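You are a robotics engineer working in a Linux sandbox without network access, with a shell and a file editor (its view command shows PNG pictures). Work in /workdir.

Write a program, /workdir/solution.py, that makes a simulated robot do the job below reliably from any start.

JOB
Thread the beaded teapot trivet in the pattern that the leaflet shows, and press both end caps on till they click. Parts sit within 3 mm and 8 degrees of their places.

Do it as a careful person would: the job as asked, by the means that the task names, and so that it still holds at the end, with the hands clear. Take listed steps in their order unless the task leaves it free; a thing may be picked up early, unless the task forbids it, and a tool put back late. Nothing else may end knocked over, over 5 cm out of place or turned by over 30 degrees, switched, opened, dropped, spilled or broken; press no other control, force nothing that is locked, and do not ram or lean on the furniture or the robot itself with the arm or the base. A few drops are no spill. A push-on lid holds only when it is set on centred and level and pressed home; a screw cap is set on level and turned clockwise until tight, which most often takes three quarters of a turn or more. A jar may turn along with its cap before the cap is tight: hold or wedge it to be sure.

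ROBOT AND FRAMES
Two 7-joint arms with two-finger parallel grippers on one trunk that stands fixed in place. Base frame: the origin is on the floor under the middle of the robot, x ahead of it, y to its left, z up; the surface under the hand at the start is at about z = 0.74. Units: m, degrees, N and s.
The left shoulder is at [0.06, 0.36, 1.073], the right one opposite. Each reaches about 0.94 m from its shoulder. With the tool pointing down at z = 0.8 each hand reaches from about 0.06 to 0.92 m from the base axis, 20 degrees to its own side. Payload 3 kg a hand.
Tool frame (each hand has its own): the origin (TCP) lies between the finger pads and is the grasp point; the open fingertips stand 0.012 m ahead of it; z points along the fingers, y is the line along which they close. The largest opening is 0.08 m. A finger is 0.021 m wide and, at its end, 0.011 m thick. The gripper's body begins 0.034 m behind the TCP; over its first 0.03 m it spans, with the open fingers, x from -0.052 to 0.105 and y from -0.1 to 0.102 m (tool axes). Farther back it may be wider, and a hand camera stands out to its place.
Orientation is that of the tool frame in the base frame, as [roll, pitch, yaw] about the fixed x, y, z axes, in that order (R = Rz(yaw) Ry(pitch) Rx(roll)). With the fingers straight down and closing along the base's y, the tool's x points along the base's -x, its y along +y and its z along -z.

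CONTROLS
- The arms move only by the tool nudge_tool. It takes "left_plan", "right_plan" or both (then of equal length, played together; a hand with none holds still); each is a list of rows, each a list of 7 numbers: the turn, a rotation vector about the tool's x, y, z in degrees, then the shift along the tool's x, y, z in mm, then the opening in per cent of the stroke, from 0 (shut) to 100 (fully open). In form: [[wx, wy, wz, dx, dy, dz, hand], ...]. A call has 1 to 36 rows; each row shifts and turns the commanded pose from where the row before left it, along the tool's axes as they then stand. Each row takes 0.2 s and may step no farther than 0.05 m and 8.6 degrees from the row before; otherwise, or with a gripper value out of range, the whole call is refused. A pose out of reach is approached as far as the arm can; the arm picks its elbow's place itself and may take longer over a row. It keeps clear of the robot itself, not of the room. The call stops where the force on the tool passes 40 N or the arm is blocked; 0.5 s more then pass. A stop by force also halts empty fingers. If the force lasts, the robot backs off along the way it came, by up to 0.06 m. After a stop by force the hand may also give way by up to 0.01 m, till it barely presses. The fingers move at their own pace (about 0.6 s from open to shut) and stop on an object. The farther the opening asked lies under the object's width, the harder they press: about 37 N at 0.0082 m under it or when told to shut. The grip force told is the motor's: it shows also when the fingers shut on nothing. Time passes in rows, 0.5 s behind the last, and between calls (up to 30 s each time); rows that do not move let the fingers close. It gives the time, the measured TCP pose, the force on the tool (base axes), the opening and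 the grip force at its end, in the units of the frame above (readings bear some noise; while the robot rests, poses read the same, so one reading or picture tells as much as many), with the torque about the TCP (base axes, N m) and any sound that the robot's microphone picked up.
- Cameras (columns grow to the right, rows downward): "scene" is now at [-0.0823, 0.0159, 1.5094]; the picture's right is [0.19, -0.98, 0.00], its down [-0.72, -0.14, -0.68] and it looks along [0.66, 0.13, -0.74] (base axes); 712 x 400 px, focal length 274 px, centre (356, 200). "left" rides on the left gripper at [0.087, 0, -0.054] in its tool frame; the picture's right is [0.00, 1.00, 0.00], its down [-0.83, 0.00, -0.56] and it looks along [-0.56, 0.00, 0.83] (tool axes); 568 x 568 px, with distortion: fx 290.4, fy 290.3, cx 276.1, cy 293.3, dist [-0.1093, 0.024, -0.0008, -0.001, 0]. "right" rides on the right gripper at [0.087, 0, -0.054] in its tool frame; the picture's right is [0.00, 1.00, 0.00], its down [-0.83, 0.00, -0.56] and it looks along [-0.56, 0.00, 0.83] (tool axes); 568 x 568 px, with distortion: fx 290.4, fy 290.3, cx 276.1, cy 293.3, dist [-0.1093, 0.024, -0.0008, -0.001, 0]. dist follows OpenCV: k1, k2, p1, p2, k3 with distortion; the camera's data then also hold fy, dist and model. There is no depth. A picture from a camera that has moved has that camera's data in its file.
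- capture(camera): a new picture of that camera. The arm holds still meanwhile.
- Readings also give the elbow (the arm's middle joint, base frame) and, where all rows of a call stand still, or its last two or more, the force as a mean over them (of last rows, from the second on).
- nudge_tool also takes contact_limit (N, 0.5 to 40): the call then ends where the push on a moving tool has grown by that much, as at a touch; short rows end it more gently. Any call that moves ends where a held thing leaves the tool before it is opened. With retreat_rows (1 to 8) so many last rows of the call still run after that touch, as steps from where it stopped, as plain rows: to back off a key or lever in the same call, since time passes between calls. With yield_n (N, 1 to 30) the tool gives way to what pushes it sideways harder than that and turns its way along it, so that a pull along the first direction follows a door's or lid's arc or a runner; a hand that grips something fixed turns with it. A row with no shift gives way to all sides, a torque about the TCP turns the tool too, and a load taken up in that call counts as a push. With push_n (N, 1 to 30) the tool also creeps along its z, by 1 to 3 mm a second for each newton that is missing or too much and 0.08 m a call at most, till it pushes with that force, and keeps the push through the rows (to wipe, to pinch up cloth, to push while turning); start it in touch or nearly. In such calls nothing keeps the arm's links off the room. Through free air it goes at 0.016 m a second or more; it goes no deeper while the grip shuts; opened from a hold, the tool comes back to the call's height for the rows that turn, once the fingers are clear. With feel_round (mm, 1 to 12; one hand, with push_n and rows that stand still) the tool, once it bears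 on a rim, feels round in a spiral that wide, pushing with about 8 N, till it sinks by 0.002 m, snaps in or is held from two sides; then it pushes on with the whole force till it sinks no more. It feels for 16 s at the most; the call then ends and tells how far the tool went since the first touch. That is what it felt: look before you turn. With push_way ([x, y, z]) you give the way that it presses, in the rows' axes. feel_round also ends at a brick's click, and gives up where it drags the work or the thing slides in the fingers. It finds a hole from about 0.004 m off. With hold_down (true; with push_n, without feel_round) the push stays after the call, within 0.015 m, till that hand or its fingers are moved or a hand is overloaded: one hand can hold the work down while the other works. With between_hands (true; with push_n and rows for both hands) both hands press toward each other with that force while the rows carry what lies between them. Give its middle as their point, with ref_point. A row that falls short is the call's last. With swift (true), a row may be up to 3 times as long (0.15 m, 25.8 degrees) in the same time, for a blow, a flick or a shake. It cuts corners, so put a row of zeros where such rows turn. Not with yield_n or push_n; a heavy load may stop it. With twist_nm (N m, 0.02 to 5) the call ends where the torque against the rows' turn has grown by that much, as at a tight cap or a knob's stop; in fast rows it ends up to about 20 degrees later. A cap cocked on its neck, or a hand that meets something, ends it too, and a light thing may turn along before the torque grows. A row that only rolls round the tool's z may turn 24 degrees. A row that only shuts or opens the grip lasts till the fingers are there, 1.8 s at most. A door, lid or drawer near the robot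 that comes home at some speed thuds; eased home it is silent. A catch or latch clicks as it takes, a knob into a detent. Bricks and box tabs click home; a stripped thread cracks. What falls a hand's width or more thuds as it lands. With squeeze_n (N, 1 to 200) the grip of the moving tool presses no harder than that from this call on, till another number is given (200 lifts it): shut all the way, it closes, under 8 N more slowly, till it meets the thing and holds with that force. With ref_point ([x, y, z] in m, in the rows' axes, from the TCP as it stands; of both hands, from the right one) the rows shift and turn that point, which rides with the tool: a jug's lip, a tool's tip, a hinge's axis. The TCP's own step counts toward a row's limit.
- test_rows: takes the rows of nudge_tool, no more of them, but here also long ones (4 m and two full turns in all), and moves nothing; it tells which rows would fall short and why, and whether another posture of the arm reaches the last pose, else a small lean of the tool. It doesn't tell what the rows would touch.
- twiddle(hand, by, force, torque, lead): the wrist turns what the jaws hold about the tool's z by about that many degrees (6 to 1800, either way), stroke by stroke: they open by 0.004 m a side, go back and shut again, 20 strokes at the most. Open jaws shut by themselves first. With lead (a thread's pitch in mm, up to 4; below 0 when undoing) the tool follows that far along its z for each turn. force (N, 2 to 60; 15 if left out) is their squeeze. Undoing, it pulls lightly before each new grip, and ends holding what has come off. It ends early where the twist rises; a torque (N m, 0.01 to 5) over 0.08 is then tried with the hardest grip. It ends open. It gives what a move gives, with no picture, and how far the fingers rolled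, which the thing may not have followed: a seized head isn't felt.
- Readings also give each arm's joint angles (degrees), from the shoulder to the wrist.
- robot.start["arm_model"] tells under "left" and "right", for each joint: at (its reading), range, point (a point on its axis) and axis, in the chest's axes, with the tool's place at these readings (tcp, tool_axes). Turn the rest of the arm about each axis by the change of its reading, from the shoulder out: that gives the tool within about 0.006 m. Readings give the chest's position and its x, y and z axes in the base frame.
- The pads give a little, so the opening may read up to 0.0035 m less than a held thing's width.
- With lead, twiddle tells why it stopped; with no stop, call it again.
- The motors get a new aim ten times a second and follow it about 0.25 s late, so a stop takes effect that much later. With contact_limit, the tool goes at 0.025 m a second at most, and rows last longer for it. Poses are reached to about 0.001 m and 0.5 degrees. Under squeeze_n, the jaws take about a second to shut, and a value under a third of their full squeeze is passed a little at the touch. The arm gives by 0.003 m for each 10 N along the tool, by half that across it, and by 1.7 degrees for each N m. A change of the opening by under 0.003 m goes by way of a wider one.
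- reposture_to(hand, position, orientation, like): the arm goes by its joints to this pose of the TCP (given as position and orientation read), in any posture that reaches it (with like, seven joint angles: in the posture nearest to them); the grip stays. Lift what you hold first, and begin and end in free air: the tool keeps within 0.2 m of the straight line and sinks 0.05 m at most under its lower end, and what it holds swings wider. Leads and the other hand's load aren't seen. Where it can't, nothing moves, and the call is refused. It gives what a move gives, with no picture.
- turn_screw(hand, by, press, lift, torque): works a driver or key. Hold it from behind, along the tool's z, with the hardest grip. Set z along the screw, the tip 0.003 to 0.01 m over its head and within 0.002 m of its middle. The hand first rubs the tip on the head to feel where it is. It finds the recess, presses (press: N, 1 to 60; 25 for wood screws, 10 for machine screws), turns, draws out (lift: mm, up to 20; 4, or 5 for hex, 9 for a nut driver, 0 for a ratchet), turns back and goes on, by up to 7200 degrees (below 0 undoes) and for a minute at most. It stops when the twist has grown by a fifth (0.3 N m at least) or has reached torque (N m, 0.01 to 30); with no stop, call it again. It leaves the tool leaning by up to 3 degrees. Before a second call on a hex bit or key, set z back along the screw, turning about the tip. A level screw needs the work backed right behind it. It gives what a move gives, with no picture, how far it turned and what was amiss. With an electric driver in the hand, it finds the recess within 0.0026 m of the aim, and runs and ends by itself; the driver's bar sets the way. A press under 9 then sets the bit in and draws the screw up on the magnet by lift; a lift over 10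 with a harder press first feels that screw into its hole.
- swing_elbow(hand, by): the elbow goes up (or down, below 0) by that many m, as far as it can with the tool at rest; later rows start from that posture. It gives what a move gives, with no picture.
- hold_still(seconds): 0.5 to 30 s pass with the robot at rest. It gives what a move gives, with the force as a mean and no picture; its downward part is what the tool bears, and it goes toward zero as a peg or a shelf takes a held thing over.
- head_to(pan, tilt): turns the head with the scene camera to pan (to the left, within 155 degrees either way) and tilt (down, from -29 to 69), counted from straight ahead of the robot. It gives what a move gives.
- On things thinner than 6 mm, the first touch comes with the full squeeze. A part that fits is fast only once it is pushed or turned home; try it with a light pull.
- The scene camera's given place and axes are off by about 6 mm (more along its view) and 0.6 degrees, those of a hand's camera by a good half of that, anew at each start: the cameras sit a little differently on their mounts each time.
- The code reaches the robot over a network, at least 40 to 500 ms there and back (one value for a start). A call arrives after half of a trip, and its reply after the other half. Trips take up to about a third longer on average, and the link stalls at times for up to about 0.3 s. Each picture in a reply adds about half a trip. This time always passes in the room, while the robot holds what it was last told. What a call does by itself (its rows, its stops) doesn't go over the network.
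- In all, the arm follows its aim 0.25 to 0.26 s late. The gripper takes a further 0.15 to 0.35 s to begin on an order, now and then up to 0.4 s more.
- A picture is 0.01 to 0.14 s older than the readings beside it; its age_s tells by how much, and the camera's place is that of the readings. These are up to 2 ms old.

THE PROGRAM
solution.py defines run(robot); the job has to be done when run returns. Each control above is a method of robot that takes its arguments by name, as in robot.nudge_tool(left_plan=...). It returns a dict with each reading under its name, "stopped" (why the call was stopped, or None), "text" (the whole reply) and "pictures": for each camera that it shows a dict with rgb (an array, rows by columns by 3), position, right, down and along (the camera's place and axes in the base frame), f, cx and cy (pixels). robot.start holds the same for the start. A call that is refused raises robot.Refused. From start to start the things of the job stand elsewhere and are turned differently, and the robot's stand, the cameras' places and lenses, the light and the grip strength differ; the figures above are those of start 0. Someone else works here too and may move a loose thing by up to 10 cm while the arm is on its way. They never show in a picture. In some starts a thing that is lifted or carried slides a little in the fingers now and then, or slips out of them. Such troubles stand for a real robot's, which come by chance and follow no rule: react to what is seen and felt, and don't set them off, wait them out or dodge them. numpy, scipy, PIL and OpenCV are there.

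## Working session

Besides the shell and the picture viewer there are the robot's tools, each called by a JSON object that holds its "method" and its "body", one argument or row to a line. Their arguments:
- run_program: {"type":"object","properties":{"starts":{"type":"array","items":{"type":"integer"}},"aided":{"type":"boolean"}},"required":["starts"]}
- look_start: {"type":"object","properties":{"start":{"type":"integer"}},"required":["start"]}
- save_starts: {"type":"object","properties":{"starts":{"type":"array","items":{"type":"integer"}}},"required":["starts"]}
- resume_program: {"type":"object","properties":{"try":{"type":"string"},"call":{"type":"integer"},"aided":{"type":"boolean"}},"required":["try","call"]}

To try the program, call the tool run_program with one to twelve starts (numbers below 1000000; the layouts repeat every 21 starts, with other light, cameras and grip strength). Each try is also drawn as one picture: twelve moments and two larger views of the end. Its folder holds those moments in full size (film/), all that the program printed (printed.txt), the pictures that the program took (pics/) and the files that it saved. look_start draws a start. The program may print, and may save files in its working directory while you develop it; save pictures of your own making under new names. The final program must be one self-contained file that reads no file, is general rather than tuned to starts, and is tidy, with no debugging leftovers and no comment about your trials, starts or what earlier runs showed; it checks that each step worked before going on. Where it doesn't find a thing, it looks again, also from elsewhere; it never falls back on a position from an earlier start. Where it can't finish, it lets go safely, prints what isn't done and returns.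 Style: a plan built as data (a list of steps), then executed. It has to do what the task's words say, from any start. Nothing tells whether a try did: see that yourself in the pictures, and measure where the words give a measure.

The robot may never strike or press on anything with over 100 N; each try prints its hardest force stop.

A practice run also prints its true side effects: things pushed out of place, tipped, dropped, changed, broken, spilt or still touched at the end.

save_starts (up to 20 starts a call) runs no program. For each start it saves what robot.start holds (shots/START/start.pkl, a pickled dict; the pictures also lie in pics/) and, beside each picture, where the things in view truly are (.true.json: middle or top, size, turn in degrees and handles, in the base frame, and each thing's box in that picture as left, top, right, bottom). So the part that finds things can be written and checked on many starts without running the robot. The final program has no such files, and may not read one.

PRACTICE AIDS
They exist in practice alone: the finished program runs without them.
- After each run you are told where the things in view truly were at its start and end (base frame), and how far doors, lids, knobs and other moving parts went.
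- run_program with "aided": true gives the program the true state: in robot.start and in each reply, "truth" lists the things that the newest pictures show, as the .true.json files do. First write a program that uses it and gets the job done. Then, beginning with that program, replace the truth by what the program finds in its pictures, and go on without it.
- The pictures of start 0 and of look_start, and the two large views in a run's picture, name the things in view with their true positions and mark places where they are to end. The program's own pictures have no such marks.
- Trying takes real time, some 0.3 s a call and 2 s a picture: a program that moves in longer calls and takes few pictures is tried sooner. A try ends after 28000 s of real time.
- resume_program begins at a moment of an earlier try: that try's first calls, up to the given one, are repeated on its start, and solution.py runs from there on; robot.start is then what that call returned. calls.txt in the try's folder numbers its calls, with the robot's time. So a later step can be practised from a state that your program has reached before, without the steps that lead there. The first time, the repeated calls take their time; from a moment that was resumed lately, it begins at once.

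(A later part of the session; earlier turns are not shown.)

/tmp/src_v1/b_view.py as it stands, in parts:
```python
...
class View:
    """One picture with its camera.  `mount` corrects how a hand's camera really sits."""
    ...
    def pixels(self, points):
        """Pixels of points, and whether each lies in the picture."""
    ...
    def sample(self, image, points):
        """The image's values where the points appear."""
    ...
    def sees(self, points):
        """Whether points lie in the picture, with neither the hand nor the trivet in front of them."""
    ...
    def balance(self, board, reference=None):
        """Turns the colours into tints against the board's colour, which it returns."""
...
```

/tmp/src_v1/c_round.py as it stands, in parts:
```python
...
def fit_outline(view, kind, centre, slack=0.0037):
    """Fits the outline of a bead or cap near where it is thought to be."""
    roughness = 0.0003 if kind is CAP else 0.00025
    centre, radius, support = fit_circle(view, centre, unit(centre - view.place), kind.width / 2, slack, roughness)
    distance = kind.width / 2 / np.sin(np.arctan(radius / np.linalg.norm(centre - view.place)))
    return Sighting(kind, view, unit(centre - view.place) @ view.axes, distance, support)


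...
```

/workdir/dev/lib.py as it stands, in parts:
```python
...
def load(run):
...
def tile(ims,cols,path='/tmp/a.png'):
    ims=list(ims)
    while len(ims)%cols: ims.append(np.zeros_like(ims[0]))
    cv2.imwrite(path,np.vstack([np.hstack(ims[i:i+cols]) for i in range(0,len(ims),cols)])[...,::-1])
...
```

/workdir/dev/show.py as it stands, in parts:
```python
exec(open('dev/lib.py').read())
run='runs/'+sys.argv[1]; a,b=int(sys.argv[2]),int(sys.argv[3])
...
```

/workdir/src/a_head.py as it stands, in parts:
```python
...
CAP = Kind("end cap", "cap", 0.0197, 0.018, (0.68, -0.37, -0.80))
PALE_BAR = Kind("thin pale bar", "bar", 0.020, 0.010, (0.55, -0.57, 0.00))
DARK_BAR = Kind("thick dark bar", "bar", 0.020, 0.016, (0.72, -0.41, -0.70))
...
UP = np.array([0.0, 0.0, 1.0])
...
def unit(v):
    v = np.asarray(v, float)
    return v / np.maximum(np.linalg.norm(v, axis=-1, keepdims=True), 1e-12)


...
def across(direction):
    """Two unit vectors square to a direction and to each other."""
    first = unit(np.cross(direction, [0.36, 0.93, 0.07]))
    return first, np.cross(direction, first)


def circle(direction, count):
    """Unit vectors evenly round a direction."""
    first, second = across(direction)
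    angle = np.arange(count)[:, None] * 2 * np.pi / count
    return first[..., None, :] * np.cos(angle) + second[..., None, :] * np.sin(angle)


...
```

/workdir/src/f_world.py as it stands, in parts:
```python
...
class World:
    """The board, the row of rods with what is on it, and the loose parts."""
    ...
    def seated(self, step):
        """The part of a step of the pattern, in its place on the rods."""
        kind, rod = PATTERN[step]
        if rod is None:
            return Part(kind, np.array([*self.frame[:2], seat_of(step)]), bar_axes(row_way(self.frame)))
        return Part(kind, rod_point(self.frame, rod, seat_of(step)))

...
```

View /tmp/a.png

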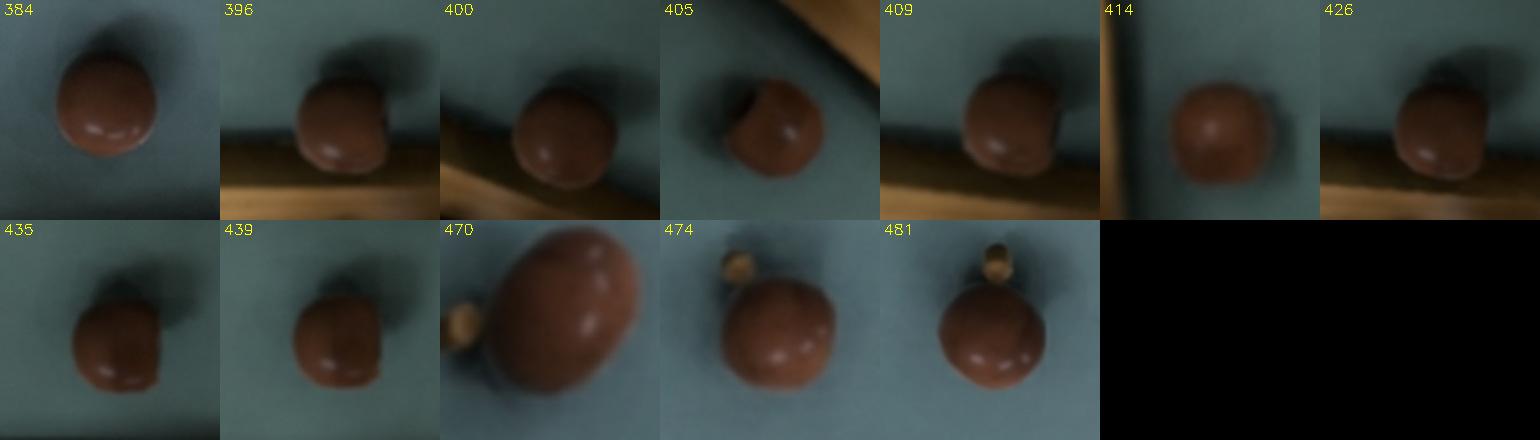

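```bash
cd /workdir; cat >> dev/lib.py <<'EOF'
import re
def mounts(run):
    M={}
    for l in open(run+'/notes.txt'):
        m=re.match(r'\[\d+\] mount (\w+) \[(.*?)\]',l)
        if m: M[m.group(1)]=np.array(m.group(2).split(),float)/1000
    return M
def views_of(run,a=0,b=9999):
    d,sh=load(run); M=mounts(run); board=pickle.load(open(run+'/world.pkl','rb'))['board']; out=[]; col={}
    for s in sh:
        if a<=s['n']<=b and s['cam'] in M:
            v=View(s['pic'],M[s['cam']],s['gap']); col[s['cam']]=v.balance(board,col.get(s['cam'])); v.n=s['n']; v.truth=s['truth']; out.append(v)
    return board,out
def rectified(v,c,half=0.016,size=320,gain=1.6):
    f,s=across(unit(c-v.place)); g=np.linspace(-half,half,size)
    return np.clip(v.sample(v.rgb,c+g[None,:,None]*f+g[:,None,None]*s)*gain,0,255).astype(np.uint8).copy()
EOF
cat > /tmp/t.py <<'EOF'
exec(open('dev/lib.py').read())
board,vs=views_of('runs/021_start19',380,481)
def radial(view,c):
    ray=unit(c-view.place); ring=circle(ray,48); radii=np.arange(0.005,0.0145,0.0001)
    t=view.sample(view.tints[...,0],c+ring[:,None]*radii[:,None])
    inner=np.median(t[:,:20]); outer=t[:,-12:].mean(1)
    share=np.clip((t-outer[:,None])/np.maximum(inner-outer,0.05)[:,None],0,1)
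    share=np.maximum.accumulate(share[:,::-1],1)[:,::-1]
    r=radii[0]+np.clip((share-0.5)*3+0.5,0,1).sum(1)*0.0001
    return ring,r,inner-outer
ims=[]
for v in vs:
    n=v.n
    p=[0.7289,-0.0079,0.761] if 380<=n<=384 else [0.705,0.1005,0.762] if 392<=n<=426 else [0.7337,0.0972,0.762] if 432<=n<=439 else [0.555,-0.104,0.762] if 455<=n<=481 else None
    if p is None: continue
    p=np.array(p)
    if not v.pixels(p)[1] or np.linalg.norm(v.place-p)>0.3: continue
    sg=fit_outline(v,CAP,p); c=v.place+sg.ray*((p-v.place)@sg.ray)
    ring,r,w=radial(v,c); th=np.arange(48)*2*np.pi/48
    im=rectified(v,c)
    cv2.circle(im,(160,160),100,(255,255,255),1)
    for a,b,ww in zip(r*np.cos(th),r*np.sin(th),w):
        cv2.circle(im,(int(160+a*1e4),int(160+b*1e4)),2,(0,255,0) if ww>0.3 else (255,0,0),-1)
    cv2.putText(im,f'{n} {sg.ray.round(2)} {np.linalg.norm(c-v.place):.2f}',(3,14),0,0.5,(255,255,0)); ims.append(im)
tile(ims,4)
EOF
python3 /tmp/t.py
```

```text
(no output)
```

View /tmp/a.png

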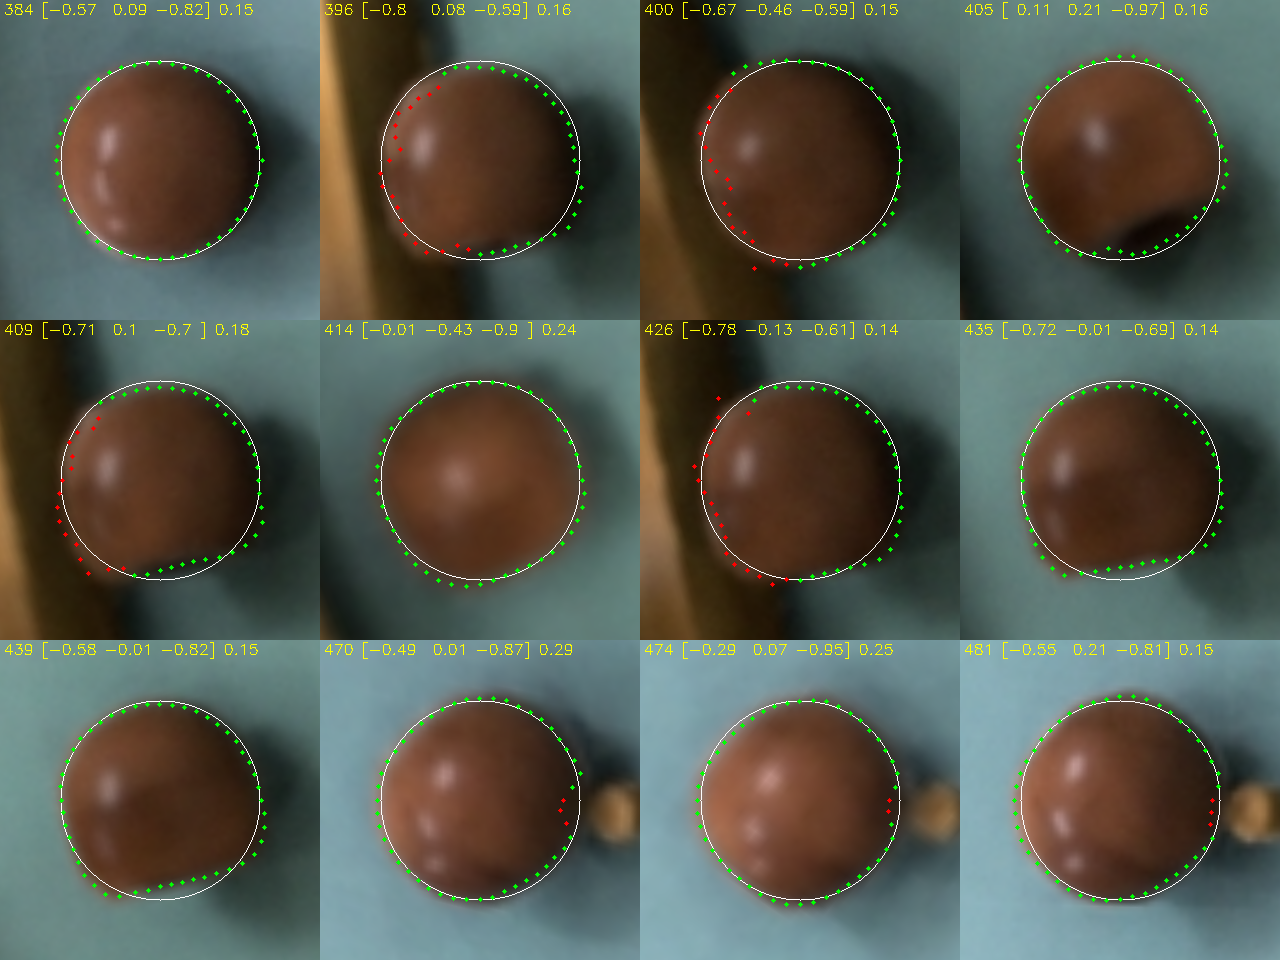

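```bash
cd /workdir; cat > dev/capfit.py <<'EOF'
exec(open('dev/lib.py').read())
SPOKES=40
def cap_outline(view,c):
    ring=circle(unit(c-view.place),SPOKES); radii=np.arange(0.005,0.0145,0.0001)
    points=c+ring[:,None]*radii[:,None]
    t=view.sample(view.tints[...,0],points)
    inner=np.median(t[:,:20]); outer=t[:,-12:].mean(1)
    share=np.clip((t-outer[:,None])/np.maximum(inner-outer,0.05)[:,None],0,1)
    share=np.maximum.accumulate(share[:,::-1],1)[:,::-1]
    r=radii[0]+np.clip((share-0.5)*3+0.5,0,1).sum(1)*0.0001
    return ring,r,(inner-outer>0.4)*view.sees(points[:,-1])*(np.abs(outer)<0.2)
def profile(p):
    R,b,n,flat,b2=p
    t=np.linspace(0,np.pi/2,14); up=np.column_stack([R*np.cos(t)**(2/n),b*np.sin(t)**(2/n)])
    z=np.linspace(-flat,0,8); dn=np.column_stack([R*np.sqrt(1-(z/b2)**2),z])
    return np.vstack([dn,up])/1000
cosd=np.cos((np.arange(SPOKES)[:,None]-np.arange(SPOKES))*2*np.pi/SPOKES); INV=np.where(cosd>0.5,1/np.maximum(cosd,0.5),1e3)
def model(P,ring,axes):
    c=axes@ring.T; h=(c[...,None]*P[:,1]+np.sqrt(np.maximum(1-c**2,0))[...,None]*P[:,0]).max(-1)
    return (h[:,None,:]*INV).min(-1)
th=np.arange(SPOKES)*2*np.pi/SPOKES; D=np.column_stack([np.ones(SPOKES),np.cos(th),np.sin(th)])
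def resid(P,o,axes):
    ring,r,w=o; e=(r-model(P,ring,axes))*w; A=D*w[:,None]
    return e-e@(A@np.linalg.pinv(A))
if __name__=='__main__':
    data=[]
    board,vs=views_of('runs/021_start19',380,481)
    for (a,b,p,ax) in [(392,426,[0.705,0.1005,0.762],[0,-1,0]),(432,439,[0.7337,0.0972,0.762],[0,-1,0]),(455,481,[0.555,-0.104,0.762],[1,0,0])]:
        p=np.array(p); os_=[]
        for v in vs:
            if a<=v.n<=b and v.pixels(p)[1] and np.linalg.norm(v.place-p)<0.3:
                sg=fit_outline(v,CAP,p); c=v.place+sg.ray*((p-v.place)@sg.ray); os_.append(cap_outline(v,c)+(v,c))
        data.append((os_,False,p))
    for run in ['runs/021_start9','runs/021_start7','runs/021_start4','runs/015_start0','runs/015_start13','runs/015_start2','runs/021_start8','runs/021_start15','runs/021_start5']:
        board,vs=views_of(run,0,32); W=pickle.load(open(run+'/world.pkl','rb'))
        for n,p,a,t in W['parts']:
            if n=='end cap' and t>2:
                os_=[]
                for v in vs:
                    if v.pixels(p)[1] and np.linalg.norm(v.place-p)<0.3 and v.sees(p):
                        sg=fit_outline(v,CAP,p)
                        if sg.support>0.7: c=v.place+sg.ray*((p-v.place)@sg.ray); os_.append(cap_outline(v,c)+(v,c))
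                data.append((os_,True,p))
    k=np.arange(1500)+0.5; hh=1-2*k/1500; an=k*np.pi*(3-5**.5); ways=np.column_stack([np.sqrt(1-hh**2)*np.cos(an),np.sqrt(1-hh**2)*np.sin(an),hh])
    p=np.array([10,9.8,2.1,8.3,12.0])
    for it in range(3):
        P=profile(p); axes=[]
        for os_,up,_ in data:
            cost=sum(np.log1p((resid(P,o[:3],ways)/0.0002)**2).sum(1) for o in os_); cu=sum(np.log1p((resid(P,o[:3],UP[None])/0.0002)**2).sum(1) for o in os_)
            best=ways[cost.argmin()]; axes.append(UP if up else best)
            if it==2: print(up,len(os_),best.round(2),round(cost.min(),1),np.round(cu,1),round(cost[ways[:,2]<0.5].min(),1))
        p=least_squares(lambda p:np.concatenate([resid(profile(p),o[:3],a[None])[0]/0.0002 for (os_,_,_),a in zip(data,axes) for o in os_]+[[(p[0]-10)*100]]),p,loss='cauchy').x
        print(p)
    print((profile(p)*1000).round(1).tolist())
EOF
python3 dev/capfit.py
```

```text
Traceback (most recent call last):
  File "/workdir/dev/capfit.py", line 50, in <module>
    best=ways[cost.argmin()]; axes.append(UP if up else best)
              ^^^^^^^^^^^
AttributeError: 'int' object has no attribute 'argmin'
```

```bash
cd /workdir; sed -i 's/^                data.append((os_,True,p))/                if os_: data.append((os_,True,p))/' dev/capfit.py; python3 dev/capfit.py
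```

```text
[10.      9.9131  2.1283  7.9113 12.07  ]
[ 9.9999  9.9189  2.103   7.7865 12.1718]
False 6 [ 0.01  1.   -0.02] 87.0 [189.6] 87.0
False 2 [-0.05  0.99 -0.09] 33.9 [104.] 33.9
False 3 [0.94 0.27 0.19] 32.7 [86.6] 32.7
True 4 [0.1  0.07 0.99] 19.4 [23.] 30.1
True 3 [-0.05  0.08  1.  ] 29.1 [29.6] 37.1
True 5 [0.01 0.03 1.  ] 33.3 [34.4] 44.0
True 2 [-0.25  0.24  0.94] 13.5 [18.5] 20.3
True 6 [0.01 0.03 1.  ] 27.8 [27.5] 39.3
True 4 [-0.14  0.11  0.98] 20.1 [25.6] 27.8
True 2 [ 0.25 -0.04  0.97] 13.4 [20.5] 15.5
True 3 [ 0.18 -0.1   0.98] 15.0 [21.5] 21.3
True 3 [ 0.09 -0.11  0.99] 24.1 [24.3] 30.5
True 3 [ 0.09 -0.11  0.99] 15.6 [19.3] 32.0
True 3 [0.1  0.07 0.99] 18.9 [20.7] 19.9
True 2 [ 0.09 -0.11  0.99] 8.7 [15.1] 20.6
True 3 [-0.02 -0.11  0.99] 30.3 [36.5] 45.9
True 4 [ 0.08 -0.02  1.  ] 30.3 [30.1] 37.0
True 2 [-0.13  0.01  0.99] 9.7 [13.5] 15.8
True 2 [0.01 0.03 1.  ] 10.7 [10.6] 20.3
True 3 [ 0.   -0.04 -1.  ] 12.4 [14.] 12.4
[10.0001  9.8822  2.1063  7.5999 12.2355]
[[7.8, -7.6], [8.5, -6.5], [9.0, -5.4], [9.3, -4.3], [9.6, -3.3], [9.8, -2.2], [10.0, -1.1], [10.0, 0.0], [10.0, 0.0], [9.9, 1.3], [9.7, 2.5], [9.4, 3.7], [8.9, 4.8], [8.3, 5.8], [7.6, 6.7], [6.8, 7.5], [5.8, 8.2], [4.8, 8.8], [3.7, 9.3], [2.6, 9.6], [1.3, 9.8], [0.0, 9.9]]
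```

```bash
cd /workdir; grep -n -A22 "pick thin pale" runs/021_start15/notes.txt | cut -c1-200 | head -60; sed -n '/WORLD/,+21p' runs/021_start8/notes.txt | grep "bar\|cap\|WORLD"; tail -12 runs/021_start8/notes.txt | cut -c1-200
```

```text
105:[164] pick thin pale bar [ 0.7471 -0.0515  0.7568] left [   0.7576   -0.013     0.7659 -105.2242    0.        0.    ] 0.034 -0.15 0.06 err [1.918  1.0743 0.9016]
106-[167] gap 0.0188
107-[167] path 16 0.0 [800 816 838 860 870 880 880 880 880 880 880 870 860 874 896 918]
108-[169] held bar [-39.9549   0.       8.1663] [-0.2045 -0.4328 -0.1595] 2 0.24849148726716122 [-0.0012 -1.      0.0004]
109-[171] held bar [-40.1594  -0.4328   8.0068] [ 0.001  -0.0203 -0.0179] 2 0.2621694062776318 [-0.0018 -1.      0.0008]
110-[173] thread 8 38.5 None [0.2, 1.0, -0.4]
111-[177] frame [0.6543 0.1549 0.0213] 82 0.8170731707317073 5.9422677043249116e-05
112-[177] refit [0.6543 0.1549 0.0213]
113-[177] bar ends [np.float64(-0.00504139575832514), np.float64(0.0034488360079683224)]
114-[179] frame [0.6545 0.1548 0.1647] 84 0.8928571428571429 4.14294177425272e-05
115-[179] refit [0.6545 0.1548 0.1647]
116-[179] bar ends [np.float64(0.0012684064244154795), np.float64(0.004343151783430053)]
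117-[181] frame [0.654  0.155  0.0809] 55 0.8727272727272727 5.091657440679418e-05
118-[181] refit [0.654  0.155  0.0809]
119-[181] bar ends [np.float64(0.011969750951774157), np.float64(0.0026959840015784156)]
120-[181] TROUBLE the thin pale bar is not in its place [  0.6626   0.1411   0.9397 -60.       0.       0.    ]
121-[181] search thin pale bar
122-[232] TROUBLE no thin pale bar is to be found [ 0.621   0.1035  0.95   30.     15.      0.    ]
[32] WORLD [0.735 0.105] [0.7051 0.1046 0.1589]
[32]     thin pale bar [0.8001 0.1049 0.7566] 3.0 [-0.0013 -1.      0.0004]
[32]     thick dark bar [0.8962 0.2428 0.7592] 3.0 [-0.2246 -0.9744 -0.0001]
[32]     end cap [ 0.8592 -0.0771  0.7605] 7.13 
[32]     end cap [0.7929 0.3187 0.7603] 7.07 
[343] thread 16 35.0 None [0.6, -0.5, -0.6]
[347] frame [0.7053 0.104  0.0408] 28 0.8214285714285714 3.2708537782888126e-05
[347] refit [0.7053 0.104  0.0408]
[347] seat 16 [ 0.1656 -1.358  -0.5365] 0.97 0.95 0.5804587700423925
[347] TROUBLE no hand gets at the thick dark bar [  0.7188   0.0951   0.9777 -35.       0.       0.    ]
[347] TROUBLE no hand gets at the thick dark bar [  0.7188   0.0951   0.9777 -35.       0.       0.    ]
[347] TROUBLE no hand gets at the thick dark bar [  0.7188   0.0951   0.9777 -35.       0.       0.    ]
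[347] TROUBLE no hand gets at the thick dark bar [  0.7188   0.0951   0.9777 -35.       0.       0.    ]
[347] TROUBLE no hand gets at the thick dark bar [  0.7188   0.0951   0.9777 -35.       0.       0.    ]
[347] TROUBLE no hand gets at the thick dark bar [  0.7188   0.0951   0.9777 -35.       0.       0.    ]
[347] TROUBLE no hand gets at the thick dark bar [  0.7188   0.0951   0.9777 -35.       0.       0.    ]
[347] TROUBLE no hand gets at the thick dark bar [  0.7188   0.0951   0.9777 -35.       0.       0.    ]
```

View /workdir/runs/021_start15/film.png

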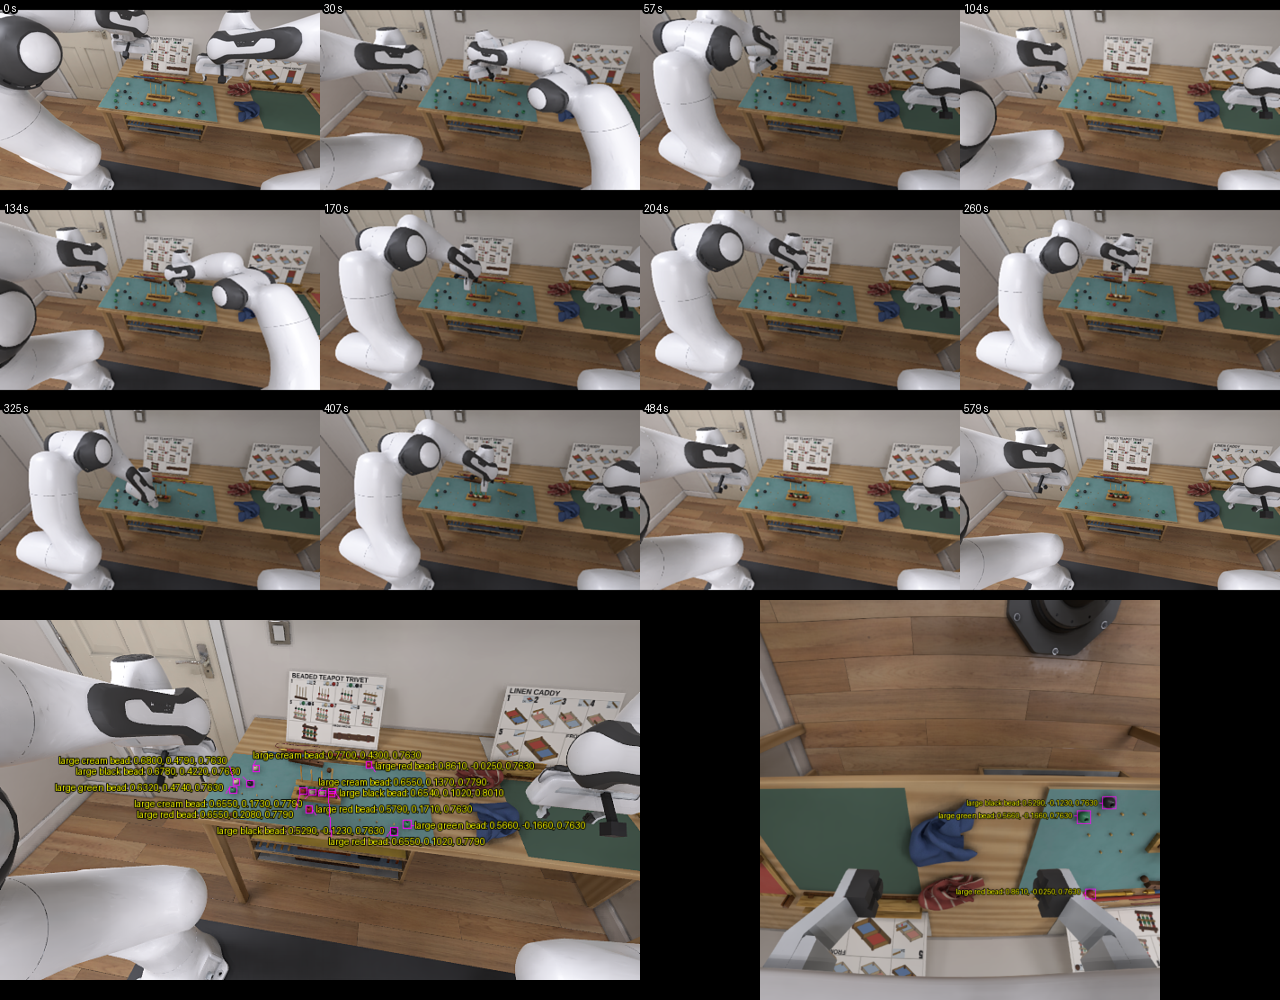

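```bash
cd /workdir; cat > /tmp/t.py <<'EOF'
exec(open('dev/lib.py').read())
ims=[]
for run,a,b,kind,step in (('runs/021_start15',177,181,PALE_BAR,8),('runs/021_start19',380,380,DARK_BAR,17),('runs/021_start7',381,381,DARK_BAR,17),('runs/021_start4',150,200,PALE_BAR,8)):
    board,vs=views_of(run,a,b); W=pickle.load(open(run+'/world.pkl','rb')); w=World(board); w.frame=W['frame']; part=w.seated(step)
    if run.endswith('4'):
        n=[int(l[1:l.index(']')]) for l in open(run+'/notes.txt') if 'bar ends' in l][0]; vs=views_of(run,n,n)[1]
    for v in vs:
        uv,_=v.pixels(part.centre); S=2
        im=cv2.resize(cv2.getRectSubPix(np.clip(v.rgb*1.3,0,255).astype(np.uint8),(300,240),(float(uv[0]),float(uv[1]))),None,fx=S,fy=S,interpolation=cv2.INTER_CUBIC)
        for c in product((-1,1),repeat=3):
            q,_=v.pixels(part.centre+part.axes@(np.array(c)*part.size/2)); q=(q-uv+[150,120])*S
            cv2.circle(im,(int(q[0]),int(q[1])),2,(0,255,255),-1)
        cv2.putText(im,f'{run[-7:]} {v.n} {[t["centre"] for t in v.truth if "bar" in t["name"]]}',(3,14),0,0.4,(255,255,0)); ims.append(im)
tile(ims,3)
EOF
python3 /tmp/t.py
```

```text
(no output)
```

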